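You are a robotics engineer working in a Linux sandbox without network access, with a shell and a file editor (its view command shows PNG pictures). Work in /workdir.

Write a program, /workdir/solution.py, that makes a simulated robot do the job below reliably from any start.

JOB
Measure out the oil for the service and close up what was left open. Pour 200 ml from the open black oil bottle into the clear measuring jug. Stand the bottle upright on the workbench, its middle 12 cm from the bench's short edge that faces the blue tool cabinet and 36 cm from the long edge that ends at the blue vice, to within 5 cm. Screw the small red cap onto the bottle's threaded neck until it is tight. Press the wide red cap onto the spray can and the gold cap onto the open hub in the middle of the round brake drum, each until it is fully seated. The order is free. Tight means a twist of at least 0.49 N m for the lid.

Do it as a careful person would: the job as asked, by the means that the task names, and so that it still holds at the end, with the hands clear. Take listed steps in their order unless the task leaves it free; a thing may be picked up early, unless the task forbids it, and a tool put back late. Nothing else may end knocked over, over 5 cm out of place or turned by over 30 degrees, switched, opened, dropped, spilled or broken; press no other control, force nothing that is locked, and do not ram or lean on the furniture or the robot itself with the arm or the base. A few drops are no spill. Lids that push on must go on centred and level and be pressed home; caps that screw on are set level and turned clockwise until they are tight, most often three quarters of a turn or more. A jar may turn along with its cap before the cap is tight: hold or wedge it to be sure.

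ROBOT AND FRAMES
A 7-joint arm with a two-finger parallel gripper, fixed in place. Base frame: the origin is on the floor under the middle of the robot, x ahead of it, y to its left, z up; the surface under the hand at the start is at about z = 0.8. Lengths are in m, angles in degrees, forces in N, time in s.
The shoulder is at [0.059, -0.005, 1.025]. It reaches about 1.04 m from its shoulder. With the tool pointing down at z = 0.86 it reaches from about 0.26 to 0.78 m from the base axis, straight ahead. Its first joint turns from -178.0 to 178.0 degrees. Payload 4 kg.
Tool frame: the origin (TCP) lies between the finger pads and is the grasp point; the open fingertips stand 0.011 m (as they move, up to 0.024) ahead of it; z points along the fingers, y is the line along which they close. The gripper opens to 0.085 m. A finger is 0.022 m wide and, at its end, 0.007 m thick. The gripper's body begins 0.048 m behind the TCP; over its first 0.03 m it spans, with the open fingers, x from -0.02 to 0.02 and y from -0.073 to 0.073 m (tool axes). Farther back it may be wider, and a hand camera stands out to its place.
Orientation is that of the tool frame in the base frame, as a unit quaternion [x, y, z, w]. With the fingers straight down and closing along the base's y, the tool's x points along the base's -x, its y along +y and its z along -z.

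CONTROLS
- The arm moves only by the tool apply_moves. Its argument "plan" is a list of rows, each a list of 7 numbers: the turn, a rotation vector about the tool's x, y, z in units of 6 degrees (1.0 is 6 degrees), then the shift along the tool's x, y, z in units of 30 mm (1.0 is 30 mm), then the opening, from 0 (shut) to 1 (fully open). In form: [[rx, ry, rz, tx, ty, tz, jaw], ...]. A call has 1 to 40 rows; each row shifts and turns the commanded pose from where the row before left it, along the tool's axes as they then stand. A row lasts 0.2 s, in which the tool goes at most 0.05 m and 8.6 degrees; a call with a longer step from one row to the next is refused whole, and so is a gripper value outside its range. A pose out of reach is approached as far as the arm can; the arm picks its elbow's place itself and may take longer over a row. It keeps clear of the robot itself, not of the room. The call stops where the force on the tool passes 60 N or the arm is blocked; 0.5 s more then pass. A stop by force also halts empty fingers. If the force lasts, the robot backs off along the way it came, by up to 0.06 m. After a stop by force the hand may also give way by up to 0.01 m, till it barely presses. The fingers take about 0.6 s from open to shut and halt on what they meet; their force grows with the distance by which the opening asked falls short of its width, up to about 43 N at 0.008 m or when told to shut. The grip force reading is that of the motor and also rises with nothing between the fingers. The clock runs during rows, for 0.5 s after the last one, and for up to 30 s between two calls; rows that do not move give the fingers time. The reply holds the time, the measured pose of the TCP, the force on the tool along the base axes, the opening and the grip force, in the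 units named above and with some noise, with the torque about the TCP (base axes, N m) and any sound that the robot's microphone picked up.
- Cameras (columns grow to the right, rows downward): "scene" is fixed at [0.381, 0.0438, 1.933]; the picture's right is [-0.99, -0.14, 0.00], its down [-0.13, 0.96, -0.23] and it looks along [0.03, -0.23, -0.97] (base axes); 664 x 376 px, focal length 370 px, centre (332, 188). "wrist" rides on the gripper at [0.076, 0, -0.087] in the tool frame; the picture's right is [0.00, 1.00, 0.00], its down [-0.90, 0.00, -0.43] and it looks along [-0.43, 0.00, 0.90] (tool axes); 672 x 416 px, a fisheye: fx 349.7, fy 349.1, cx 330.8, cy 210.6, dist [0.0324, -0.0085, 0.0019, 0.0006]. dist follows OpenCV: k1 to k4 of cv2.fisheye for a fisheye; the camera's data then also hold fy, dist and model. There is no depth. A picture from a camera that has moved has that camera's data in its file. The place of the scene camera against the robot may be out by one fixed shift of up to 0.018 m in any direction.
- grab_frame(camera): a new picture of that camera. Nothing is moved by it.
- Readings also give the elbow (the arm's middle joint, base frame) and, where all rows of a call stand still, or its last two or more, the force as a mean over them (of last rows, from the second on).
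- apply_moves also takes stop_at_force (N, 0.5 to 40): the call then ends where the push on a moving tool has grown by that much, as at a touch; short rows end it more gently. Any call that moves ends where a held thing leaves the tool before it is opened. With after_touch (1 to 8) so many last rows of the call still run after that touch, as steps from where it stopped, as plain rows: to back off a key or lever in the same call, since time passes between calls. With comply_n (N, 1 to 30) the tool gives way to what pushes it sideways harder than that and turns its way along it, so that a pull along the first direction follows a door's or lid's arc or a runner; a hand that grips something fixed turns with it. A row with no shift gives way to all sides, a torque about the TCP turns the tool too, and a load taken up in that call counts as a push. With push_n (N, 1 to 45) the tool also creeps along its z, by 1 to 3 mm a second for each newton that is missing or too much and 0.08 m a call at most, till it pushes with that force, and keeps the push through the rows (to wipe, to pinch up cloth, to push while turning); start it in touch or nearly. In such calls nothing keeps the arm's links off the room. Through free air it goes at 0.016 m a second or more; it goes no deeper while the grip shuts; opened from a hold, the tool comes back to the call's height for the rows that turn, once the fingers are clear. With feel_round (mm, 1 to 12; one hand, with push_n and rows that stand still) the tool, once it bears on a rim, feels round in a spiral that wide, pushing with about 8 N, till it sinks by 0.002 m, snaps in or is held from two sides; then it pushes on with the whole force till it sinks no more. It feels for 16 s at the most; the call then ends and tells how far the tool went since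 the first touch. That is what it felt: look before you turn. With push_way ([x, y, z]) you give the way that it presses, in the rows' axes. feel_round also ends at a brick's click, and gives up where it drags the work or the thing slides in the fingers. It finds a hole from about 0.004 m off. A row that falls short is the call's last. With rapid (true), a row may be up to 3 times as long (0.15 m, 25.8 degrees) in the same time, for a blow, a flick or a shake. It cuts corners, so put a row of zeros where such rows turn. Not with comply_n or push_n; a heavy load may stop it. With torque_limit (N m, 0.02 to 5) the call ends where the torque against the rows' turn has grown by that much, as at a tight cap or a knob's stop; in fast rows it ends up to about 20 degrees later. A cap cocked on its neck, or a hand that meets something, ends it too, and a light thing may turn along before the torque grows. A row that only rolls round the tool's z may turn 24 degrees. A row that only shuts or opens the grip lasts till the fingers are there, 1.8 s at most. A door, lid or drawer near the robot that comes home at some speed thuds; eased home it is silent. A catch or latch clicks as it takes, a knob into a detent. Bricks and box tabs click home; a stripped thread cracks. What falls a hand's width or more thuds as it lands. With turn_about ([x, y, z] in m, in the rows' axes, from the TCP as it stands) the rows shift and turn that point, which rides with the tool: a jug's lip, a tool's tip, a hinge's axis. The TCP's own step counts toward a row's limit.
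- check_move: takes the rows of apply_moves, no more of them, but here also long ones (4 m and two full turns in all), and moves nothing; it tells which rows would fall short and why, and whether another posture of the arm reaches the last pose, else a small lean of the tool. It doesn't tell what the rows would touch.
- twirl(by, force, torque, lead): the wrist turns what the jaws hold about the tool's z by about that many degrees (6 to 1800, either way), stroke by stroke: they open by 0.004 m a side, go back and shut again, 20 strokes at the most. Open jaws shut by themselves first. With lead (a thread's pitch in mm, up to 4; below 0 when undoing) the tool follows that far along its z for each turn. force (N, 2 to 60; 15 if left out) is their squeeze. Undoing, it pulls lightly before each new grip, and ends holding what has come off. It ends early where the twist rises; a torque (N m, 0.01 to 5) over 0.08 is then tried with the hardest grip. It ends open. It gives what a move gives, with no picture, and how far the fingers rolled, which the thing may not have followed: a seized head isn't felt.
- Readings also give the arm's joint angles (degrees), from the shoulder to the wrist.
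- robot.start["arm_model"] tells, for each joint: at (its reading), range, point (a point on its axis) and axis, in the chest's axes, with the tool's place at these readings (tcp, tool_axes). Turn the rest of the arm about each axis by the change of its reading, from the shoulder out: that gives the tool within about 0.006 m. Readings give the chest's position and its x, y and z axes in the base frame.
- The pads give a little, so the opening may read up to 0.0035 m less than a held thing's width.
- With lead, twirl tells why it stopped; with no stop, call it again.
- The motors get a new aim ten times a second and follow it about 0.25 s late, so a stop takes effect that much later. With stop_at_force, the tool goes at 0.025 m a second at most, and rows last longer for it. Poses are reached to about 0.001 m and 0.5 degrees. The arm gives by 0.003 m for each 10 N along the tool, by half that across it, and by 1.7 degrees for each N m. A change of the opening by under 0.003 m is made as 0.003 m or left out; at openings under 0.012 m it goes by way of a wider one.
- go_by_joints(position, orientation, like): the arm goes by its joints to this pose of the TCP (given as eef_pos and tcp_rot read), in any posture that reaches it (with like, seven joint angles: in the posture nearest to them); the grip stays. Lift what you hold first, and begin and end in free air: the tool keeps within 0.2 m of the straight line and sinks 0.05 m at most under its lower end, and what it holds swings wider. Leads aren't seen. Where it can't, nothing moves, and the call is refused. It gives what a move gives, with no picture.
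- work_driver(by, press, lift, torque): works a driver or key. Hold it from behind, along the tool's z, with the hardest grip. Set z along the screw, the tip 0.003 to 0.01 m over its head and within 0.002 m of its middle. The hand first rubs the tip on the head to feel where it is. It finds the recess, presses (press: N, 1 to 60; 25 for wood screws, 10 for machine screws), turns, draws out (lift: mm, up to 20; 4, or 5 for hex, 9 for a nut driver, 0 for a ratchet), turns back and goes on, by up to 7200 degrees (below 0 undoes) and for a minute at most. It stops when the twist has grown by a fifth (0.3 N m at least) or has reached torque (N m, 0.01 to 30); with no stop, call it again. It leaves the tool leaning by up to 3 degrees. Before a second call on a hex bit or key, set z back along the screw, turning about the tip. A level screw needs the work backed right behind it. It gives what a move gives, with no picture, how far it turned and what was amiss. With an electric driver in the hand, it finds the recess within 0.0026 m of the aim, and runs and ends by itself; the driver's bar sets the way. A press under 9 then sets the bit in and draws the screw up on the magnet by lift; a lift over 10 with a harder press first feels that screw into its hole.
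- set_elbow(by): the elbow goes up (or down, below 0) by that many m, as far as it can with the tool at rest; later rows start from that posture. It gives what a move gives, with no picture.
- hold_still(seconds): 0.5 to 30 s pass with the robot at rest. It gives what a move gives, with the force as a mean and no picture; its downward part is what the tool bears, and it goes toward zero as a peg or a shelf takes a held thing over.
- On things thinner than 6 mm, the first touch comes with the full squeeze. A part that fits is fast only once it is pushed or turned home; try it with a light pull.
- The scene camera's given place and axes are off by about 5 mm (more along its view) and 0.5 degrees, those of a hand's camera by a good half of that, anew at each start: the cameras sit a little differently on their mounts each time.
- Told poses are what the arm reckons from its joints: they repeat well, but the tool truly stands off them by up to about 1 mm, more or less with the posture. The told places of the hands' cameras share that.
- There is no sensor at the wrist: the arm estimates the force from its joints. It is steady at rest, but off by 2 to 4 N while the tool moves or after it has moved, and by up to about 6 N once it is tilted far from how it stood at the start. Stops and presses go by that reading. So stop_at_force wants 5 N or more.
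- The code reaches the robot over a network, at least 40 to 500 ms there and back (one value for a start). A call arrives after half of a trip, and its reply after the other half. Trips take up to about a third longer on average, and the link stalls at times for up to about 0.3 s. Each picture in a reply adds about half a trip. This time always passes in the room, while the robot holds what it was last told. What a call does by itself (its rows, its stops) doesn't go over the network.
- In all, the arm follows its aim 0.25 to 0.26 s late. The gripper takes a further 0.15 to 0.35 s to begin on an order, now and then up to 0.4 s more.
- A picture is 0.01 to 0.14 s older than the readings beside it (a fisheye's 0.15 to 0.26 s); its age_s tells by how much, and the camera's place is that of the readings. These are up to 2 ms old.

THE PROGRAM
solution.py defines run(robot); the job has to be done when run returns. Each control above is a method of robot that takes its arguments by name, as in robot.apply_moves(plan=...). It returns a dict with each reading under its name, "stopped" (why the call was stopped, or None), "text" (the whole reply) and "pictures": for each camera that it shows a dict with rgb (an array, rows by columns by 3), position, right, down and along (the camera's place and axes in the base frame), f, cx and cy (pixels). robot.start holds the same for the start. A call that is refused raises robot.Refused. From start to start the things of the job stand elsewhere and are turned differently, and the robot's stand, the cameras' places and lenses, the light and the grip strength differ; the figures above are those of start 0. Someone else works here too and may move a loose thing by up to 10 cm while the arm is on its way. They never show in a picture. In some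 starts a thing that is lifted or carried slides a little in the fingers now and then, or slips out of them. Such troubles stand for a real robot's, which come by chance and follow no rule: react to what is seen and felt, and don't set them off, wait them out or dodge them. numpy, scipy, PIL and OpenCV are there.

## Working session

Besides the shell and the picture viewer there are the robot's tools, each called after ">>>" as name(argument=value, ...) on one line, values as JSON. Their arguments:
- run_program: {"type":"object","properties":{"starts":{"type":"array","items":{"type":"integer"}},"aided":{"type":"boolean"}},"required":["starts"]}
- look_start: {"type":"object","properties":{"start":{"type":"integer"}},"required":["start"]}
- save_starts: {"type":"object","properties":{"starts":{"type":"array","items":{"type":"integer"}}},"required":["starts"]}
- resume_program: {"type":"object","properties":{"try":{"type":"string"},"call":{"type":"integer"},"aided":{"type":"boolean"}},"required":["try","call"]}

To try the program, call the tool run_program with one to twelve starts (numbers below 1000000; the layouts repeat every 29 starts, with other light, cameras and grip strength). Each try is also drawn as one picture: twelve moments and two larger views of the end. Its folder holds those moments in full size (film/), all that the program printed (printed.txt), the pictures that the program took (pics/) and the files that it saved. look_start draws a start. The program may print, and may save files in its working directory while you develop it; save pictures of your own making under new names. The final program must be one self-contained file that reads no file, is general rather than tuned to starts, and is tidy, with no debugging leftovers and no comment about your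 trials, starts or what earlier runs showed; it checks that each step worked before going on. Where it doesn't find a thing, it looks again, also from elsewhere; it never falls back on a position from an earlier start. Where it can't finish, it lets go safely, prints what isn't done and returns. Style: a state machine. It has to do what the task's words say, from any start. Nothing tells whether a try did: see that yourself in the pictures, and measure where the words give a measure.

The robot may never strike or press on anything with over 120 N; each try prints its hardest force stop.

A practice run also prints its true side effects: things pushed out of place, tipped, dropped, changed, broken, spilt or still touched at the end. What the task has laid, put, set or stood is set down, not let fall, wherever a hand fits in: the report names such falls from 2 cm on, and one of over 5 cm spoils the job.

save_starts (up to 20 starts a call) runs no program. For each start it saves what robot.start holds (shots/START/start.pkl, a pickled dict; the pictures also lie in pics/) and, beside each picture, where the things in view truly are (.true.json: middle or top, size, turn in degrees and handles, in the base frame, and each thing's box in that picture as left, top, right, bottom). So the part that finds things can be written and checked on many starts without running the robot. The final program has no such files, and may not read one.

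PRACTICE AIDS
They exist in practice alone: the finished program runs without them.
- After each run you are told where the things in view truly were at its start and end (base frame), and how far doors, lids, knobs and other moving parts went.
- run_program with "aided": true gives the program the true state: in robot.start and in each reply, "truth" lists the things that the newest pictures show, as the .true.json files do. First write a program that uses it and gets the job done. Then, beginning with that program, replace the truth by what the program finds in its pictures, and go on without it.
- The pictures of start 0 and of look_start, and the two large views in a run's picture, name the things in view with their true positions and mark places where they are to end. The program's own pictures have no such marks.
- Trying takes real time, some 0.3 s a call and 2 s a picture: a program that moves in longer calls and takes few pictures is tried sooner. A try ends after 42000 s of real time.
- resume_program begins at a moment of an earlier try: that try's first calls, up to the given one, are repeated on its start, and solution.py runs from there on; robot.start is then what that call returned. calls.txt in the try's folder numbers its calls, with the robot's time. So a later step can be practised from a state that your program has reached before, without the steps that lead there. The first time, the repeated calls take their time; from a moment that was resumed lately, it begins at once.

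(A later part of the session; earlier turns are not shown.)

```bash
cd /workdir; cat dev/p5_eye.py dev/x_log.py dev/plan29.py dev/build.sh dev/sv.py
```

```text
# What takes up room around each thing's foot: (x, y of one end, x, y of the other, radius, height).
BULK = {
    "small cap": [(0, 0, 0, 0, 0.02, 0.022)],
    "wide cap": [(0, 0, 0, 0, 0.033, 0.046)],
    "gold cap": [(0, 0, 0, 0, 0.028, 0.03)],
    "drum": [(0, 0, 0, 0, 0.094, 0.049), (0, 0, 0, 0, 0.068, 0.068)],
    "can": [(0, 0, 0, 0, 0.033, 0.145), (0, 0, 0, 0, 0.015, 0.161)],
    "jug": [(0, 0, 0, 0, 0.06, 0.145), (-0.06, 0, 0.09, 0, 0.013, 0.145)],
    "bottle": [(-0.032, 0, 0.032, 0, 0.029, 0.175), (0, 0, 0, 0, 0.022, 0.223)],
    "vice": [(0, -0.02, 0, 0.02, 0.065, 0.015), (-0.04, -0.06, -0.04, 0.06, 0.025, 0.015),
             (0.04, -0.06, 0.04, 0.06, 0.025, 0.015), (-0.045, -0.02, -0.045, 0.02, 0.02, 0.07),
             (-0.02, 0, 0.09, 0, 0.042, 0.1), (0.057, -0.05, 0.057, 0.05, 0.035, 0.127),
             (0.13, -0.07, 0.13, 0.07, 0.015, 0.1)],
}
LOOSE = ("drum", "bottle", "jug", "can", "wide cap", "gold cap", "small cap")
CLUTTER_HEIGHT = 0.08
# The camera's places for a survey: distance from the base axis, azimuth from the bench's middle, height, lean.
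SURVEY = ((0.43, -22, 0.55, -18), (0.43, 22, 0.55, -18), (0.53, 24, 0.52, -3), (0.66, 15, 0.5, 4),
          (0.66, -15, 0.5, 4), (0.53, -24, 0.52, -3))


class Eye:
    """Takes pictures, and keeps track of where the things are and of what the hand holds."""

    def __init__(self, robot, arm, room):
        self.robot, self.arm, self.room = robot, arm, room
        self.lens = Lens(robot.start["pictures"]["wrist"])
        scene = robot.start["pictures"]["scene"]
        place, along = np.array(scene["position"]), np.array(scene["along"])
        self.middle = place + along * (BENCH_Z - place[2]) / along[2]
        self.mount, self.tint, self.corner = np.zeros(6), None, None
        self.things = {}
        self.held = {}

    def note(self, name, pose):
        self.things[name] = pose
        foot, rot = pose
        self.room.put(name, *[((foot + rot @ [x0, y0, 0])[:2], (foot + rot @ [x1, y1, 0])[:2], radius,
                               foot[2] - BENCH_Z + height) for x0, y0, x1, y1, radius, height in BULK[name]])

    def forget(self, name):
        self.things.pop(name, None)
        self.room.things.pop(name, None)

    def snap(self):
        """A new view, taken at rest."""
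        self.arm.wait()
        view = View(self.robot.grab_frame(camera="wrist")["pictures"]["wrist"], self.arm.width, self.mount)
        if self.tint is not None:
            view.balance(self.tint)
        return view

    def past_load(self, view):
        for name, pose in self.held.items():
            view.hide(SHAPES[name], chain(self.arm.pose, pose))
        return view

    def refit_load(self, name, view):
        """Corrects how a held cap sits between the fingers."""
        before = chain(self.arm.pose, self.held[name])
        spread = np.array([0.007, 0.001, 0.007, 1, 10, 0])
        pose, quality = fit(SHAPES[name], [view], before, spread, 6, self.arm.rot)
        pose, quality = fit(SHAPES[name], [view], pose, spread / 3, 6, self.arm.rot)
        if quality > 1.15 * fit(SHAPES[name], [view], before, spread / 8, 3, self.arm.rot)[1]:
            self.held[name] = chain(undo(self.arm.pose), pose)

    def on_bench(self, xy, margin=0.0):
        inside = ((xy - self.corner[0][:2]) @ self.corner[1][:2, :2] < -margin).all(-1)
        return inside & (np.linalg.norm(xy, axis=-1) < 1.08)

    def vacant(self, xy, name):
        """Where on the bench a thing might stand, given the others."""
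        room = Room()
        room.things = self.room.things
        points = np.concatenate([xy, np.full(xy.shape[:-1] + (1,), BENCH_Z + 0.012)], -1)
        return self.on_bench(xy, 0.012) & (room.gap(points[..., None, :], 0, (name, "bench")) > 0.012)

    def survey(self, names, swing=0.0):
        """Looks over the whole bench from above and notes where these things are."""
        if self.corner is None:
            self.room.put("unknown", (self.middle[:2], self.middle[:2], 2.0, 0.225))
        views = []
        for reach, aside, height, lean in SURVEY:
            choices = [(out, down, inward, roll) for out in (0, 0.06) for down in (0, 0.07) for inward in (0, 0.5)
                       for roll in (0, 25, -25)]
            poses = []
            for out, down, inward, roll in choices:
                azimuth = azimuth_of(self.middle) + swing + aside * (1 - inward)
                place = at((reach + out) * heading(azimuth), height - down)
                poses.append([camera_pose(place, azimuth + roll, lean - 90 * out)])
            self.arm.reach(poses, np.abs(choices) @ [8, 8, 2, 0.02])
            views.append(self.snap())
        if self.corner is None:
            views.append(View(self.robot.start["pictures"]["wrist"]))
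            self.mount, self.tint = find_mount(views), bench_tint(views)
            for view in views:
                view.correct(self.mount)
                view.balance(self.tint)
        chart = Chart(views, 0.6 * heading(azimuth_of(self.middle)), 0.6)
        if self.corner is None:
            self.find_bench(chart)
            self.room.things.pop("unknown")
        for name in names:
            self.forget(name)
        for name in names:
            pose, quality = locate(name, chart, lambda xy: self.vacant(xy, name))
            if quality > SHAPES[name].sure:
                self.note(name, self.with_handle(views, pose) if name == "jug" else pose)
        self.map_clutter(chart)

    def find_bench(self, chart):
        """Finds the vice, then the two edges that meet at it. The corner's x axis points out over the short edge."""
        vice, quality = locate("vice", chart, lambda xy: np.linalg.norm(xy, axis=-1) < 0.9)
        guess = vice[0] + vice[1] @ [0.065, 0.11, 0], vice[1]
        corner, sharp = best_fit(SHAPES["corner"], chart.views, [guess], level_spread(0.03, 3))
        if quality < SHAPES["vice"].sure or sharp < SHAPES["corner"].sure:
            raise Trouble("the bench's corner with the vice was not found")
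        self.corner = corner
        self.note("vice", fit(SHAPES["vice"], chart.views, (vice[0], corner[1]), level_spread(0.004))[0])

    @staticmethod
    def with_handle(views, jug):
        poses = [(jug[0], turn(UP, yaw)) for yaw in range(0, 360, 30)]
        return best_fit(SHAPES["handle"], views, poses, level_spread(0, 16))[0]

    def map_clutter(self, chart):
        """Whatever is neither bench nor flat blue cloth nor a known thing is taken as something to keep clear of."""
        for view in chart.views:
            for name, pose in self.things.items():
                view.hide(SHAPES[name], pose, 5)
        (bench, count), (cloth, _) = chart.layer("bench", 0.012), chart.layer("blue", 0.012)
        xy = chart.grid.points(0)[..., :2]
        odd = (bench + cloth < 0.25 * count) & self.on_bench(xy, 0.02)
        odd = cv2.morphologyEx(np.uint8(odd), cv2.MORPH_OPEN, np.ones((7, 7)))
        distance = (ndimage.distance_transform_edt(1 - odd) - ndimage.distance_transform_edt(odd)) * chart.grid.cell
        self.room.layers = [(chart.grid, distance, CLUTTER_HEIGHT)] if odd.any() else []

    def spot(self, name, *views):
        """Finds a thing at or near its last known place. Gives how far it has moved, or None."""
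        shape, before = SHAPES[name], self.things[name]
        pose, quality = best_fit(shape, views, [before], level_spread(0.006, 6 * (name == "bottle")))
        other, better = locate(name, Chart(views, before[0], 0.22),
                               lambda xy: self.vacant(xy, name) & (np.linalg.norm(xy - before[0][:2], axis=-1) < 0.15))
        if better > quality + 0.05:
            pose, quality = (self.with_handle(views, other) if name == "jug" else other), better
        if quality < shape.sure:
            return None
        self.note(name, pose)
        return apart(pose[0], before[0])

    def sighting(self, target, rot, pixel, tcp_z):
        """The tool's pose with these axes and at this height from which a point shows at a pixel."""
        ray = rot @ CAMERA_AXES.T @ self.lens.ray(pixel)
        lens = rot @ CAMERA_AT
        return target + ray * (tcp_z + lens[2] - target[2]) / min(ray[2], -0.05) - lens, rot

    def blocked(self, pose, target, skip):
        """Whether something stands between the camera and a point."""
        sight = np.linspace(pose[0] + pose[1] @ CAMERA_AT, target, 12)[:-1]
        return bool(self.room.gap(sight, 0.02, skip) < 0)

    def face(self, name, distance, steep, aside=0.0):
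        """Takes the empty hand to where it has a good view of a thing, and gives that view."""
        foot = self.things[name][0]
        target = foot + SHAPES[name].height / 2 * UP
        choices = [(swing, lift) for swing in range(-150, 181, 30) for lift in (0, 15, 30) if steep + lift <= 100]
        poses, costs = [], []
        for swing, lift in choices:
            azimuth, lean = azimuth_of(foot) + swing, 90 - steep - lift
            poses.append([camera_pose(target - distance * leaning(azimuth, lean)[:, 2], azimuth, lean - 8)])
            costs.append(abs(swing - aside) / 90 + lift / 20 + 5 * self.blocked(poses[-1][0], target, (name,)))
        self.arm.reach(poses, costs, least=0.03, wanted=0.07)
        return self.snap()

    def look_at(self, name):
        """Goes and finds a thing anew, if need be from several sides."""
        for distance, aside in ((0.33, 0), (0.4, 50), (0.45, -50)):
            if self.spot(name, self.face(name, distance, 70, aside)) is not None:
                return self.things[name]
        self.forget(name)
        raise Trouble("the %s is not where it was" % name)




# ---- dev logging (not part of the final program)
import os, pickle, sys, time
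_LOG=open('log.txt','w'); _N=[0]; _TRUTH=[None]; _JOB=[None]
def log(*a):
    t=_JOB[0].arm.reply['time'] if _JOB[0] else 0
    print('%6.1f'%t,*a,file=_LOG,flush=True)
def _key(t):
    n=t['name']
    if n=='lid': return 'small cap' if max(t['size'])<0.055 else 'wide cap'
    return {'grease cap':'gold cap','motor oil bottle':'bottle','measuring jug':'jug','penetrating oil can':'can','brake drum':'drum','mower cylinder head':'head'}.get(n)
_SEEN={}; TORQUE=True
def _true(name):
    t=(_TRUTH[0] or {}).get(name)
    if t is None: return None
    c=np.array(t['centre'])
    return c-0.015*heading(t['yaw']) if name=='jug' else c
class _Robot:
    def __init__(s,r): s.r=r; s.start=r.start; s.Refused=r.Refused; s.n=0
    def __getattr__(s,k):
        f=getattr(s.r,k)
        def g(**kw):
            s.n+=1
            try: r=f(**kw)
            except s.r.Refused as e: log('   REFUSED',k,str(e)[:150]); raise
            extra=[l for l in r['text'].split('\n') if l.split(':')[0].strip() not in ('time','eef_pos','tcp_rot','force','torque','gripper_width','grasp_force','joint angles','elbow','chest position','chest axes','mean force','',"joints allow a turn about the tool's z of",'stops so far') and k!='grab_frame']
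            opt={a:b for a,b in kw.items() if a in('push_n','feel_round','stop_at_force')}
            if r.get('stopped') or any('heard' in l for l in extra) or 'push_n' in opt:
                log('   #%d'%s.n,k,opt,r['eef_pos'],'F',r['force'],'w',r['gripper_width'],'|'.join(extra)[:260])
            if r.get('truth'):
                _TRUTH[0]={_key(t):t for t in r['truth'] if _key(t)}
                for n,t in _TRUTH[0].items():
                    held=_JOB[0] and n in _JOB[0].eye.held
                    if n in _SEEN and not held and not _SEEN[n][2] and np.linalg.norm(np.array(t['centre'])-_SEEN[n][0])>0.004: log('   MOVED',n,_SEEN[n][0],'(t=%.1f)'%_SEEN[n][1],'->',t['centre'],'yaw',t['yaw'],'tilt',t['tilt'])
                    _SEEN[n]=(t['centre'],_JOB[0].arm.reply['time'],held)
            if TORQUE and k=='apply_moves' and len(kw['plan'])==2 and kw['plan'][0][2]: log('      roll',round(kw['plan'][0][2]*6,1),'az %.1f'%facing(Rotation.from_quat(r['tcp_rot']).as_matrix()),'T',r['torque'],'F',r['force'],r['eef_pos'])
            s.last=r
            return r
        return g
def _snap(self,_f=Eye.snap):
    v=_f(self); r=self.robot.last; _N[0]+=1; who=sys._getframe(1).f_code.co_name
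    pickle.dump({'pic':r['pictures']['wrist'],'p':self.arm.p,'R':self.arm.rot,'w':self.arm.width,'truth':_TRUTH[0] if r.get('truth') else None,'mount':self.mount,'tint':self.tint,'things':dict(self.things),'held':dict(self.held),'who':who,'corner':self.corner},open('v%02d.pkl'%_N[0],'wb'))
    for n,pose in self.held.items():
        t=(_TRUTH[0] or {}).get(n)
        if t:
            p,R=chain(self.arm.pose,pose); log('   held',n,'err(tool)',(1e3*(np.array(t['centre'])-p-R[:,2]*{'bottle':.1115,'small cap':.011,'wide cap':.023,'gold cap':.015,'can':.081}[n])@self.arm.rot).round(1),'tilt',t['tilt'],'model %.1f'%np.degrees(np.arccos(min(1,R[2,2]))),'w',self.arm.width)
    return v
Eye.snap=_snap
_Q=[]
def best_fit(*a,_f=best_fit):
    r=_f(*a); _Q.append(r[1]); return r
def _spot(self,name,*views,_f=Eye.spot):
    _Q.clear(); r=_f(self,name,*views); t=_true(name)
    log('  v%02d spot'%_N[0],name,'moved',None if r is None else round(r*1e3,1),'q',np.round(_Q[:5],2),'err',(1e3*(self.things[name][0]-t)[:2]).round(1) if t is not None else '')
    return r
Eye.spot=_spot
def _survey(self,names,*a,_f=Eye.survey):
    _f(self,names,*a); log('  survey',{n:self.things[n][0][:2].round(3).tolist() if n in self.things else None for n in names})
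Eye.survey=_survey
def _refit(self,name,view,_f=Eye.refit_load):
    b=self.held[name]; _f(self,name,view); a=self.held[name]
    if a is not b: log('  refit',name,(1e3*(a[0]-b[0])).round(1),round(angle_between(a[1],b[1]),1))
Eye.refit_load=_refit
def read_oil(*a,_f=read_oil):
    r=_f(*a); log('  v%02d OIL'%_N[0],r); return r
def _wrap(name,show=False):
    f=getattr(Job,name)
    def g(self,*a,**k):
        if not show: log('#%d'%self.robot.n,name,self.duty)
        try: r=f(self,*a,**k)
        except Trouble as e:
            if not show: log('TROUBLE',e)
            raise
        if show: log('    ',name,np.round([x for x in a if isinstance(x,(int,float))],2),'tilt %.1f'%self.tilt if name=='meter' else '','->',np.round(r,2) if r is not None else '','w',self.arm.width,self.arm.reply['grasp_force'],'z',self.arm.p[2])
        return r
    g.__name__=name; setattr(Job,name,g)
for _n in 'survey choose take_cap set_cap press_cap check_cap take_bottle measure pour stand_bottle run_down wedge recover finish inspect shift right_cap'.split():
    if hasattr(Job,_n): _wrap(_n)
for _n in 'meter twist tighten holds set_down'.split(): _wrap(_n,True)
def run(robot):
    t=time.time(); job=_JOB[0]=Job(_Robot(robot))
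    try: job.run()
    finally: log('end: calls',job.robot.n,'real %.0f s'%(time.time()-t),'cpu %.0f'%time.process_time())
# dry planning over all layouts with truth instead of vision
from lib import *
loadlib(globals(),['x_truth.py'])
class TrueEye(Eye):
    def survey(s,names,swing=0):
        T=s.T; Rb=turn(UP,T['yaw']); s.corner=at(T['corner'],0),Rb; s.note('vice',(at(T['B'](.2545,.43),0),Rb))
        T['jug']=T['jugbox']-0.015*heading(T['jug_yaw'])[:2]
        for n in names:
            k=n.split()[0]; s.note(n,(at(T[k],0),turn(UP,T.get(k+'_yaw',0))))
        g=Grid(0.6*heading(azimuth_of(s.middle)),0.6,0.003); xy=g.points(0)[...,:2]; b=(xy-T['B'](0,0))@Rb[:2,:2]
        d=np.minimum(np.linalg.norm(xy-T['head'],axis=-1)-0.068,np.hypot(np.maximum(0,b[...,0]+0.36),np.maximum(0,0.1-b[...,1])))
        s.room.layers=[(g,d,CLUTTER_HEIGHT)]
        s.arm.reach([[camera_pose(at(0.53*heading(azimuth_of(s.middle)-24),0.52),azimuth_of(s.middle)-24,-3)]])
    def snap(s): return None
    def past_load(s,v): return v
    def refit_load(s,*a): pass
    def spot(s,*a): return 0.0
read_oil=lambda *a: LV.pop(0)
def best_fit(sh,v,g,sp): return (g[0][0],j.eye.things['bottle'][1]@turn(UP,37)),1
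Job.holds=lambda *a:None
Job.tighten=lambda s:(s.screw([2]*22),True)[1]
Job.meter=lambda s,*a:(30 if s.tilt>88 else 0,0)
def _press(s,*a,**k): s.sounds='snap'
Arm.press=_press
_touch=Arm.touch
def touch(s,p,f): _touch(s,p,f); return f==7
Arm.touch=touch
_reach=Arm.reach
def reach(s,paths,costs=0.0,upright=None,**k):
    nm=sys._getframe(1).f_code.co_name
    if nm in('face','survey'): return _reach(s,paths,costs,upright,**k)
    o=s.options(paths,**k); t=time.time(); i=_reach(s,paths,costs,upright,**k); c=min(x[0] for x in o if x[1]==i)
    if nm=='take' and sys._getframe(2).f_code.co_name=='shift': nm='SHIFT'
    R=paths[i][-1][1]; print('%s %d/%.1f/%.0f'%(nm[:5],len(o),c,np.degrees(np.arccos(-np.clip(R[2,2],-1,1)))),end='|'); return i
Arm.reach=reach
for i in map(int,sys.argv[1:]):
    LV=[0,200]; rb=Dry(i,Kinematics); j=Job(rb); j.eye=TrueEye(rb,j.arm,j.room); j.eye.T=layout(i); t=time.time(); print(i,end=' ')
    j.run(); print(' %.0fs'%(time.time()-t))
#!/bin/bash
# usage: build.sh [extra files]  -> /workdir/solution.py
cd /workdir/dev && cat p[0-9]_*.py "$@" > ../solution.py && python3 -m py_compile ../solution.py
from lib import *
from mont import mont
import os
loadlib(globals(),['x_truth.py'])
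def survey(run):
    i=int(run.split('start')[1]); D=pickle.load(open(f'/workdir/runs/{run}/data.pkl','rb'))
    vs=[View(d['pic']) for d in D]
    m=find_mount(vs); return i,vs,m
def bgr(a): return np.ascontiguousarray(np.clip(a,0,255).astype(np.uint8)[...,::-1])
RUNS=['008_start0']+['010_start%d'%k for k in (1,2,6,8,15,17,21,23)]+['024_start%d'%k for k in (119,123,127,132,134,141,142,144)]
_old=survey
def survey(run):
    f=f'/tmp/mount_{run}.npy'; i=int(run.split('start')[1]); D=pickle.load(open(f'/workdir/runs/{run}/data.pkl','rb'))
    vs=[View(d['pic']) for d in D]
    if not os.path.exists(f): np.save(f,find_mount(vs))
    m=np.load(f); [v.correct(m) for v in vs]; t=bench_tint(vs); [v.balance(t) for v in vs]
    return i,vs,m
def over(v,shape,pose,size=330,k=None,c=None):
    pts,nm,ct,sn=shape.outline(v,pose); pts=pts[sn]; uv=v.pixel(pts@pose[1].T+pose[0])
    if c is None:
        al=v.pixel(np.concatenate(shape.parts+shape.rims)@pose[1].T+pose[0]); c=(al.min(0)+al.max(0))/2; k=size/(np.ptp(al,axis=0).max()*1.25)
    A=np.array([[k,0,size/2-k*c[0]],[0,k,size/2-k*c[1]]])
    im=cv2.warpAffine(bgr(v.rgb),A,(size,size),flags=cv2.INTER_CUBIC)
    for u in uv: cv2.circle(im,tuple(np.int32(np.round((A@[*u,1])*16))),14,(0,255,0),-1,cv2.LINE_AA,4)
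    return im
def close(run,names,mount=None):
    D=[pickle.load(open(f'/workdir/runs/{run}/{n}.pkl','rb')) for n in names]
    return [View(d['pic'],d.get('w',0.085),np.zeros(6) if mount is None else mount) for d in D]
```

```bash
cd /workdir; ls runs; for r in runs/027*; do echo == $r; grep -v roll $r/log.txt | cut -c1-260; cat $r/printed.txt; done
```

```text
002_start1
004_start4
005_start4
006_start4
007_start4
008_start0
008_start8
009_start8
010_start1
010_start11
010_start15
010_start17
010_start2
010_start21
010_start23
010_start26
010_start6
010_start8
011_start4
012_start4
013_start4
014_start4
015_start4
016_start33
017_start33
018_start33
019_start33
020_start33
021_start33
022_start33
023_start33
024_start119
024_start123
024_start127
024_start132
024_start134
024_start141
024_start142
024_start144
025_start2
026_start2
027_start2
027_start21
== runs/027_start2
   0.0 #0 survey survey
  32.5   survey {'drum': [0.59, -0.559], 'bottle': [0.395, -0.037], 'jug': [0.603, 0.058], 'can': [0.785, -0.091], 'wide cap': [0.701, -0.404], 'gold cap': [0.369, -0.453], 'small cap': [0.382, -0.298]}
  32.5 #18 choose survey
  32.5 #18 take_cap gold cap
  47.5   v07 spot gold cap moved 0.8 q [0.87 0.87 0.23 0.13 0.17] err [0.2 0.8]
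  54.1   v08 spot gold cap moved 1.0 q [0.88 0.88 0.13 0.1  0.15] err [-0.  -0.2]
  61.8      holds [0.05]  ->  w 0.0496 36.1 z 0.837
  63.5      holds [0.05]  ->  w 0.0496 36.0 z 0.8869
  63.5 #28 set_cap gold cap
  67.9    held gold cap err(tool) [-0.3 -0.  -0.2] tilt 0 model 0.2 w 0.0496
  67.9   v09 spot drum moved 0.6 q [0.83 0.83 0.08 0.05 0.04] err [-0.   0.1]
  72.1    #34 apply_moves {'stop_at_force': 7} [0.5914, -0.5597, 0.8983] F [-0.2, 0.4, 0.9] w 0.0496 stopped in row 4: the force on the tool changed by as much as was asked; the commanded pose now lies on the row's line, as far along as the tool got
  74.1      holds [0.05]  ->  w 0.0496 35.8 z 0.8983
  74.1    #35 apply_moves {'push_n': 24} [0.593, -0.5605, 0.8949] F [-4.0, 5.2, 21.8] w 0.0496 
  81.2 #37 press_cap gold cap
  84.5    #40 apply_moves {'push_n': 20} [0.5905, -0.5601, 0.9181] F [-6.3, 4.6, 20.2] w 0.0 
  87.9    #41 apply_moves {'push_n': 33} [0.5899, -0.5597, 0.917] F [-10.8, 9.8, 33.2] w 0.0 heard: snap
  93.2 TROUBLE a move fell short: out of reach
  93.2 #42 recover gold cap
  93.2 #42 finish gold cap
  95.0 end: calls 43 real 104 s cpu 13
press_cap: a move fell short: out of reach
Not done: the gold cap is not pressed home on the hub
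Not done: the wide cap is not pressed home on the spray can
Not done: the oil is not measured out
Not done: the bottle does not stand at its place
Not done: the small cap is not tight on the bottle
== runs/027_start21
   0.0 #0 survey survey
  32.7   survey {'drum': [0.621, -0.545], 'bottle': [0.516, -0.008], 'jug': [0.698, -0.059], 'can': [0.649, -0.328], 'wide cap': [0.701, -0.404], 'gold cap': [0.368, -0.453], 'small cap': [0.382, -0.298]}
  32.7 #18 choose survey
  32.7 #18 take_cap gold cap
  48.3   v07 spot gold cap moved 0.6 q [1.02 1.02 0.2  0.25 0.17] err [0.3 0.2]
  54.7   v08 spot gold cap moved 0.9 q [1.   1.   0.11 0.16 0.12] err [-0.1 -0.5]
  62.0      holds [0.05]  ->  w 0.0495 26.5 z 0.8355
  63.7      holds [0.05]  ->  w 0.0495 26.8 z 0.8857
  63.7 #28 set_cap gold cap
  68.2    held gold cap err(tool) [-0.1 -0.1 -0.5] tilt 0 model 0.1 w 0.0495
  68.2   v09 spot drum moved 0.5 q [0.78 0.78 0.07 0.12 0.09] err [ 0.2 -1.2]
  71.9    #34 apply_moves {'stop_at_force': 7} [0.6221, -0.5455, 0.8973] F [-0.5, 2.0, 1.0] w 0.0495 stopped in row 4: the force on the tool changed by as much as was asked; the commanded pose now lies on the row's line, as far along as the tool got
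  73.7      holds [0.05]  ->  w 0.0495 27.1 z 0.8973
  73.7    #35 apply_moves {'push_n': 24} [0.6231, -0.5455, 0.894] F [-7.9, 8.4, 24.1] w 0.0495 heard: snap
  80.7 #37 check_cap gold cap
  80.7 #37 choose gold cap
  80.7 #37 take_cap wide cap
  85.7   v10 spot wide cap moved 0.7 q [1.27 1.27 0.06 0.17 0.12] err [ 0.4 -0.6]
  90.0   v11 spot can moved 0.3 q [0.69 0.69 0.2  0.07 0.16] err [ 0.7 -0.6]
  90.0 #43 shift wide cap
  95.7   v12 spot can moved 0.5 q [0.55 0.55 0.1  0.06 0.12] err [ 0.2 -0.7]
 104.4      holds [0.06]  ->  w 0.066 16.4 z 0.9293
 105.6      holds [0.06]  ->  w 0.066 16.7 z 0.947
 109.1    #53 apply_moves {'stop_at_force': 7} [0.6173, -0.3091, 0.9293] F [-2.1, 1.3, -4.3] w 0.066 stopped in row 7: the force on the tool changed by as much as was asked; the commanded pose now lies on the row's line, as far along as the tool got
 112.8      set_down []  ->  w 0.0853 0.1 z 0.9295
 114.5 #55 take_cap wide cap
 118.0   v13 spot wide cap moved 0.4 q [1.28 1.28 0.12 0.15 0.15] err [ 0.7 -0.8]
 125.2   v14 spot wide cap moved 1.1 q [1.32 1.32 0.19 0.09 0.22] err [-0.4 -0.5]
 133.3      holds [0.06]  ->  w 0.0615 15.0 z 0.8341
 135.0      holds [0.06]  ->  w 0.0615 0.1 z 0.8832
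 135.0 #65 set_cap wide cap
 135.0    #66 go_by_joints {} [0.6998, -0.4039, 0.8831] F [-0.8, 0.7, -2.8] w 0.0553 stopped: the held thing left the tool; the commanded pose is now the measured one
 136.4 TROUBLE the arm was stopped on its way: the held thing left the tool; the commanded pose is now the measured one
 136.4 #66 recover wide cap
 136.4 #66 finish wide cap
 138.8 end: calls 67 real 138 s cpu 17
set_cap: the arm was stopped on its way: the held thing left the tool; the commanded pose is now the measured one
Not done: the wide cap is not pressed home on the spray can
Not done: the oil is not measured out
Not done: the bottle does not stand at its place
Not done: the small cap is not tight on the bottle
```

```bash
cd /workdir; tail -22 runs/027_start21/calls.txt | cut -c1-400; ls runs/027_start21 runs/027_start21/film; cat dev/lib.py
```

```text
46 96.0 s grab_frame
47 97.5 s apply_moves
48 102.2 s apply_moves
49 104.4 s apply_moves
50 105.6 s apply_moves
51 108.0 s apply_moves
52 109.1 s apply_moves
53 111.4 s apply_moves
54 112.8 s apply_moves
55 114.5 s apply_moves
56 116.6 s go_by_joints
57 118.0 s hold_still
58 118.4 s grab_frame
59 123.9 s go_by_joints
60 125.2 s hold_still
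61 125.5 s grab_frame
62 126.9 s apply_moves
63 130.8 s apply_moves
64 133.3 s apply_moves
65 135.0 s apply_moves
66 136.4 s go_by_joints
67 138.8 s apply_moves
runs/027_start21:
calls.txt
film
film.png
log.txt
pics
printed.txt
solution.py
v01.pkl
v02.pkl
v03.pkl
v04.pkl
v05.pkl
v06.pkl
v07.pkl
v08.pkl
v09.pkl
v10.pkl
v11.pkl
v12.pkl
v13.pkl
v14.pkl

runs/027_start21/film:
00_0s.png
01_15s.png
02_29s.png
03_47s.png
04_60s.png
05_72s.png
06_84s.png
07_96s.png
08_108s.png
09_114s.png
10_131s.png
11_139s.png
import glob,pickle,json,sys,time
def loadlib(g,extra=()):
    src=''.join(open(f).read() for f in sorted(glob.glob('/workdir/dev/p[0-9]_*.py'))+list(extra))
    open('/tmp/lib_all.py','w').write(src)
    exec(compile(src,'/tmp/lib_all.py','exec'),g)
class Still:
    class Refused(Exception): pass
    def __init__(s,i): s.start=pickle.load(open(f'/workdir/shots/{i}/start.pkl','rb'))
import numpy as np
from scipy.spatial.transform import Rotation as _R
class Dry(Still):
    """kinematics-only stand-in"""
    def __init__(s,i,K):
        super().__init__(i); s.kin=K(s.start); s.q=np.radians(s.start['joint angles']); s.w=0.085; s.t=0; s.log=[]; s.sync()
    def sync(s):
        p,R=s.kin.forward(s.q)[:2]; s.p,s.R=p[0],R[0]
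    def rep(s,stopped=None):
        s.log.append(s.q.copy())
        return {'time':s.t,'eef_pos':s.p.tolist(),'tcp_rot':_R.from_matrix(s.R).as_quat().tolist(),'joint angles':np.degrees(s.q).tolist(),'gripper_width':s.w,'grasp_force':0,'stopped':stopped,'text':'','force':[0,0,0],'mean force':[0,0,0],'torque':[0,0,0],'pictures':{}}
    def go_by_joints(s,position,orientation,like): s.q=np.radians(like); s.sync(); s.t+=3; return s.rep()
    def hold_still(s,seconds): s.t+=seconds; return s.rep()
    def grab_frame(s,camera): r=s.rep(); r['pictures']=s.start['pictures']; return r
    def _go(s,plan):
        q,p,R=s.q,s.p,s.R
        for r in plan:
            p=p+R@np.array(r[3:6])*0.03; R=R@_R.from_rotvec(np.array(r[:3])*6,degrees=True).as_matrix()
            q2,ok=s.kin.inverse(p,R,q,10)
            if not ok[0]: return q,False
            q=q2[0]
        return q,True
    def check_move(s,plan): return {'text':'every row is in reach' if s._go(plan)[1] else 'would fall short'}
    def apply_moves(s,plan,**k):
        s.q,ok=s._go(plan); s.sync(); s.w=plan[-1][6]*0.085; s.t+=0.2*len(plan)+0.5; return s.rep()
```

```bash
cd /workdir; ls runs/027_start21/pics | head -50 | tr '\n' ' '; echo; grep -l "left the tool" runs/*/* 2>/dev/null; for r in 004 005 006 007 011 012 013 014 015; do echo == $r; tail -5 runs/${r}_start4/printed.txt | cut -c1-300; done
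```

```text
000_scene.json 000_scene.png 000_wrist.json 000_wrist.png 004_wrist.json 004_wrist.png 008_wrist.json 008_wrist.png 011_wrist.json 011_wrist.png 015_wrist.json 015_wrist.png 019_wrist.json 019_wrist.png 022_wrist.json 022_wrist.png 026_wrist.json 026_wrist.png 030_wrist.json 030_wrist.png 039_wrist.json 039_wrist.png 051_wrist.json 051_wrist.png 055_wrist.json 055_wrist.png 059_wrist.json 059_wrist.png 074_wrist.json 074_wrist.png 078_wrist.json 078_wrist.png 
runs/014_start4/printed.txt
runs/015_start4/printed.txt
runs/027_start21/log.txt
runs/027_start21/printed.txt
== 004
  move err [ 0.1261 -0.0971 -0.0052] 0.68 None
  move err [-0.0007 -0.0008 -0.1108] 0.36 None
bottle t 55.6 p [0.3803, 0.2792, 1.063] F [0.2, -0.9, 0.0] T [0.21, -0.19, 0.36] w 0.0851 g 0.0 q [-95.8, -51.4, -73.2, 83.0, -51.5, 107.5, -169.1] stop None ['mean force']
  move err [ 0.0035  0.0234 -0.0447] 0.58 None
would fall short: row 1, 2, 3 (row 1: joint 6, 7 at its end (1 is at the shoulder); short by 0.25 m and 0.0 degrees; no clear posture reaches the last pose from here)
== 005
jug plan [ 102.4   64.8   -5.8   92.6 -107.5  -99.8   19.9]
  at t 106.3 p [0.2291, 0.4555, 0.903] F [0.0, -2.1, -4.3] T [0.35, -0.72, 0.63] w 0.0851 g 0.2 q [102.0, 64.6, -6.3, 92.7, -107.2, -99.9, 19.6] stop None ['mean force']
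  err [-0.0001  0.0003 -0.    ] fk [-0.0001  0.0001 -0.0004]
bottle narrow plan [ 111.2   49.2   -2.1  122.7 -119.3  -93.9    6.3]
refused it found no way there; nothing moved
== 006
  move err [ 0.0009 -0.0003  0.0158] 0.6 stopped in row 5: the force on the tool changed by as much as was asked; the commanded pose now lies on the row's line, as far along as the tool got
down t 159.0 p [0.3251, 0.2844, 0.9158] F [2.2, -3.6, -5.6] T [0.53, -0.23, 0.8] w 0.0552 g 36.8 q [94.1, 43.2, 0.0, 130.5, 76.4, 71.9, -173.4] stop stopped in row 5: the force on the tool changed by as much as was asked; the commanded pose now lies on the row's line, as far along as the tool got ["
    {'name': 'motor oil bottle', 'centre': [0.353, 0.282, 0.911], 'yaw': 174.0, 'tilt': 0, 'foot_top_z': [0.8, 1.023]}
    {'name': 'measuring jug', 'centre': [0.357, 0.444, 0.872], 'yaw': 167.0, 'tilt': 0, 'foot_top_z': [0.8, 0.945], 'handles': [[0.278, 0.461, 0.88]]}
  move err [-0.0571  0.0626  0.0824] 46.19 None
== 007
  at t 281.8 p [0.332, 0.38, 0.9566] F [0.5, 0.6, 7.7] T [-0.21, 0.02, 0.39] w 0.0851 g 0.1 q [33.5, 14.8, -7.0, 139.8, 46.0, -30.0, -20.5] stop None []
 plan [  89.4   16.3   -2.5  120.6 -108.8  -51.5   56.4]
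  at t 291.9 p [0.2759, 0.414, 1.0031] F [0.5, -1.8, -3.4] T [0.5, -0.21, 0.38] w 0.0851 g 0.0 q [85.6, 16.3, -6.9, 120.8, -107.6, -52.3, 55.5] stop None []
 plan [54.7 14.2 -0.2 87.2 -2.  58.1  5.8]
  at t 301.7 p [0.35, 0.4313, 1.0808] F [3.4, -0.3, -2.2] T [0.31, 0.2, 0.35] w 0.0851 g 0.1 q [54.5, 14.1, -0.4, 87.4, -2.0, 57.9, 5.8] stop None []
== 011
    arm.reach([[(g+0.12*UP,R),(g,R)]],skip=(cap,),least=0.0); snap(robot,arm,cap+'_pre')
    ~~~~~~~~~^^^^^^^^^^^^^^^^^^^^^^^^^^^^^^^^^^^^^^^^^^^^^^^
  File "solution.py", line 317, in reach
    raise Trouble("no way found for the arm")
<run_path>.Trouble: no way found for the arm
== 012
    arm.grip(1); arm.glide(arm.p+0.08*UP); snap(robot,arm,cap+'_free',('lid','grease','can','drum'))
                 ~~~~~~~~~^^^^^^^^^^^^^^^
  File "solution.py", line 342, in glide
    raise Trouble("a move fell short: %s" % (self.reply["stopped"] or "out of reach"))
<run_path>.Trouble: a move fell short: out of reach
== 013
cmd 0.0760 top 0.0907 [-4.67 -1.37 15.98] []
cmd 0.0750 top 0.0904 [-4.75 -1.28 16.82] []
cmd 0.0740 top 0.0894 [-5.52 -2.64 18.82] ['heard: snap']
    gold_pressed grease cap [0.718, -0.076, 0.875] [0.056, 0.056, 0.03] yaw -176.0 tilt 0 [0.86, 0.891]
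no way found for the arm
== 014
    arm.glide(g+0.1*UP); snap(robot,arm,cap+'_held',('grease',) if cap=='gold' else ('lid',)); room.things.pop(cap)
    ~~~~~~~~~^^^^^^^^^^
  File "solution.py", line 347, in glide
    raise Trouble("a move fell short: %s" % (self.reply["stopped"] or "out of reach"))
<run_path>.Trouble: a move fell short: stopped in row 4: the held thing left the tool; the commanded pose is now the measured one
== 015
    arm.glide(g+0.1*UP); snap(robot,arm,cap+'_held',('lid',)); room.things.pop(cap)
    ~~~~~~~~~^^^^^^^^^^
  File "solution.py", line 347, in glide
    raise Trouble("a move fell short: %s" % (self.reply["stopped"] or "out of reach"))
<run_path>.Trouble: a move fell short: stopped in row 4: the held thing left the tool; the commanded pose is now the measured one
```

```bash
cd /workdir; cut -c1-250 runs/014_start4/printed.txt | head -30; cut -c1-250 runs/015_start4/printed.txt | head -30; ls runs/015_start4 runs/016_start33; cut -c1-250 runs/016_start33/printed.txt | head -30
```

```text
gripped t15.9 [0.5287, -0.1093, 0.8351] F [2.46, -1.17, -1.63] T [0.33, 0.2, 0.38] w 0.0496 36.8 None 
    gold_held grease cap [0.53, -0.109, 0.915] [0.056, 0.056, 0.03] yaw -180.0 tilt 1 [0.9, 0.931]
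(0, 0) [-0.1 -0.3  0.4] [-0.68 -3.43  4.7 ] False
(0, 1.5) [0.3 1.1 7.1] [-6.09 -1.77 10.88] False
(0, 3) [1.  2.5 6.9] [-4.32 -1.56 11.65] False
(0, 4.5) [1.1 4.4 6.9] [-2.27 -1.95 11.27] False
(0, -1.5) [-0.8 -1.   3.6] [-6.22 -0.58  7.88] False
(0, -3) [ 1.8 -1.6  6. ] [-2.55 -0.25 11.12] False
(1.5, 0) [ 2.3 -1.5  5.5] [-4.64 -3.88  9.54] False
(3, 0) [ 4.5 -1.1  5.8] [-2.88 -1.88 11.69] False
(-1.5, 0) [-0.1 -0.7 -0.6] [ 0.07 -3.29  2.86] False
(-3, 0) [ 0.2 -0.7  2.5] [ 1.29 -1.27  7.72] False
    gold_set grease cap [0.719, -0.076, 0.877] [0.056, 0.056, 0.03] yaw -175.0 tilt 1 [0.861, 0.892]
push t75.6 [0.7172, -0.0766, 0.8927] F [-12.84, -0.97, 22.63] T [0.3, 0.47, 0.27] w 0.0496 36.4 None joints allow a turn about the tool's z of: [230.0, -230.0] | heard: snap
[ 0.2 -0.7 -3. ]
push t79.3 [0.7172, -0.0766, 0.8926] F [-19.03, 0.15, 39.4] T [0.31, 0.52, 0.27] w 0.0496 36.7 None joints allow a turn about the tool's z of: [230.0, -230.0]
[ 0.2 -0.7 -3.1]
rest t80.4 [0.7172, -0.0766, 0.8926] F [-19.62, 0.24, 40.66] T [0.32, 0.51, 0.27] w 0.0496 36.8 None 
    gold_pressed grease cap [0.718, -0.076, 0.875] [0.056, 0.056, 0.03] yaw -175.0 tilt 0 [0.86, 0.891]
open t83.8 [0.7171, -0.0766, 0.8926] F [1.01, -2.18, -0.12] T [0.47, -0.01, 0.32] w 0.0851 0.0 None joints allow a turn about the tool's z of: [230.0, -220.0]
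up t85.0 [0.7188, -0.0759, 0.9415] F [1.1, -2.7, -0.9] T [0.43, 0.01, 0.4] w 0.0851 0.1 None joints allow a turn about the tool's z of: [220.0, -220.0]
    gold_free grease cap [0.718, -0.076, 0.875] [0.056, 0.056, 0.03] yaw -175.0 tilt 0 [0.86, 0.89]
gripped t94.6 [0.7304, 0.1603, 0.834] F [0.77, -0.15, 0.32] T [0.42, -0.07, 0.23] w 0.0573 35.6 None 
Traceback (most recent call last):
  File "solution.py", line 501, in run
    arm.glide(g+0.1*UP); snap(robot,arm,cap+'_held',('grease',) if cap=='gold' else ('lid',)); room.things.pop(cap)
0.07 0.0704 0.0
0.066 0.0664 0.0
0.063 0.064 2.4
0.06 0.0621 6.7
    wide_grip lid [0.73, 0.161, 0.823] [0.066, 0.066, 0.046] yaw -179.0 tilt 0 [0.8, 0.846]
Traceback (most recent call last):
  File "solution.py", line 503, in run
    arm.glide(g+0.1*UP); snap(robot,arm,cap+'_held',('lid',)); room.things.pop(cap)
    ~~~~~~~~~^^^^^^^^^^
  File "solution.py", line 347, in glide
    raise Trouble("a move fell short: %s" % (self.reply["stopped"] or "out of reach"))
<run_path>.Trouble: a move fell short: stopped in row 4: the held thing left the tool; the commanded pose is now the measured one
runs/015_start4:
calls.txt
film
film.png
pics
printed.txt
solution.py
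wide_grip.pkl

runs/016_start33:
calls.txt
film
film.png
pics
printed.txt
solution.py
w.pkl
wide_free.pkl
wide_grip.pkl
wide_held.pkl
wide_over.pkl
wide_pressed.pkl
wide_set.pkl
0.06 0.0628 5.9
0.056 0.0612 13.6
    wide_grip lid [0.73, 0.16, 0.823] [0.066, 0.066, 0.046] yaw -180.0 tilt 0 [0.8, 0.846]
    wide_held lid [0.73, 0.16, 0.922] [0.066, 0.066, 0.046] yaw -180.0 tilt 0 [0.899, 0.945]
    wide_over lid [0.716, 0.306, 1.017] [0.066, 0.066, 0.046] yaw -169.0 tilt 0 [0.994, 1.04]
(0, 0) [ 0.4 -0.6  6.1] [-3.2  -0.42 12.14] False
    w penetrating oil can [0.715, 0.306, 0.881] [0.066, 0.066, 0.162] yaw 126.0 tilt 0 [0.8, 0.962]
(0, 1.5) [0.6 2.6 6.3] [-4.17  1.43 12.23] False
    w penetrating oil can [0.714, 0.309, 0.881] [0.066, 0.066, 0.162] yaw 126.0 tilt 0 [0.8, 0.962]
(0, 3) [0.5 1.6 6.1] [-1.55 -0.05 13.56] False
    w penetrating oil can [0.715, 0.308, 0.881] [0.066, 0.066, 0.162] yaw 126.0 tilt 0 [0.8, 0.962]
(0, 5) [0.7 3.1 6.3] [-1.83 -1.87 12.38] False
    w penetrating oil can [0.714, 0.309, 0.881] [0.066, 0.066, 0.162] yaw 126.0 tilt 0 [0.8, 0.962]
(-3, 0) [-1.   1.7  6.3] [ 0.43  5.48 10.82] False
    w penetrating oil can [0.714, 0.308, 0.881] [0.066, 0.066, 0.162] yaw 126.0 tilt 0 [0.8, 0.962]
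    wide_set penetrating oil can [0.715, 0.306, 0.881] [0.066, 0.066, 0.162] yaw 127.0 tilt 0 [0.8, 0.962]
    wide_set lid [0.715, 0.307, 0.954] [0.066, 0.066, 0.046] yaw -169.0 tilt 0 [0.931, 0.977]
push t68.2 [0.7152, 0.3061, 0.9583] F [-3.92, -0.5, 9.57] T [-0.26, -0.02, 0.09] w 0.0647 26.3 None joints allow a turn about the tool's z of: [210.0, -210.0]
[0.2 0.1 6.3]
push t70.4 [0.7159, 0.3066, 0.9574] F [-6.36, -1.63, 17.22] T [-0.29, -0.01, 0.04] w 0.0647 26.6 None joints allow a turn about the tool's z of: [210.0, -210.0] | heard: snap
[0.9 0.6 5.4]
    wide_pressed penetrating oil can [0.715, 0.307, 0.881] [0.066, 0.066, 0.162] yaw 127.0 tilt 0 [0.8, 0.962]
    wide_pressed lid [0.716, 0.307, 0.953] [0.066, 0.066, 0.046] yaw -169.0 tilt 0 [0.93, 0.976]
    wide_free penetrating oil can [0.715, 0.307, 0.881] [0.066, 0.066, 0.162] yaw 127.0 tilt 0 [0.8, 0.961]
    wide_free lid [0.715, 0.307, 0.953] [0.066, 0.066, 0.046] yaw -169.0 tilt 0 [0.93, 0.976]
```

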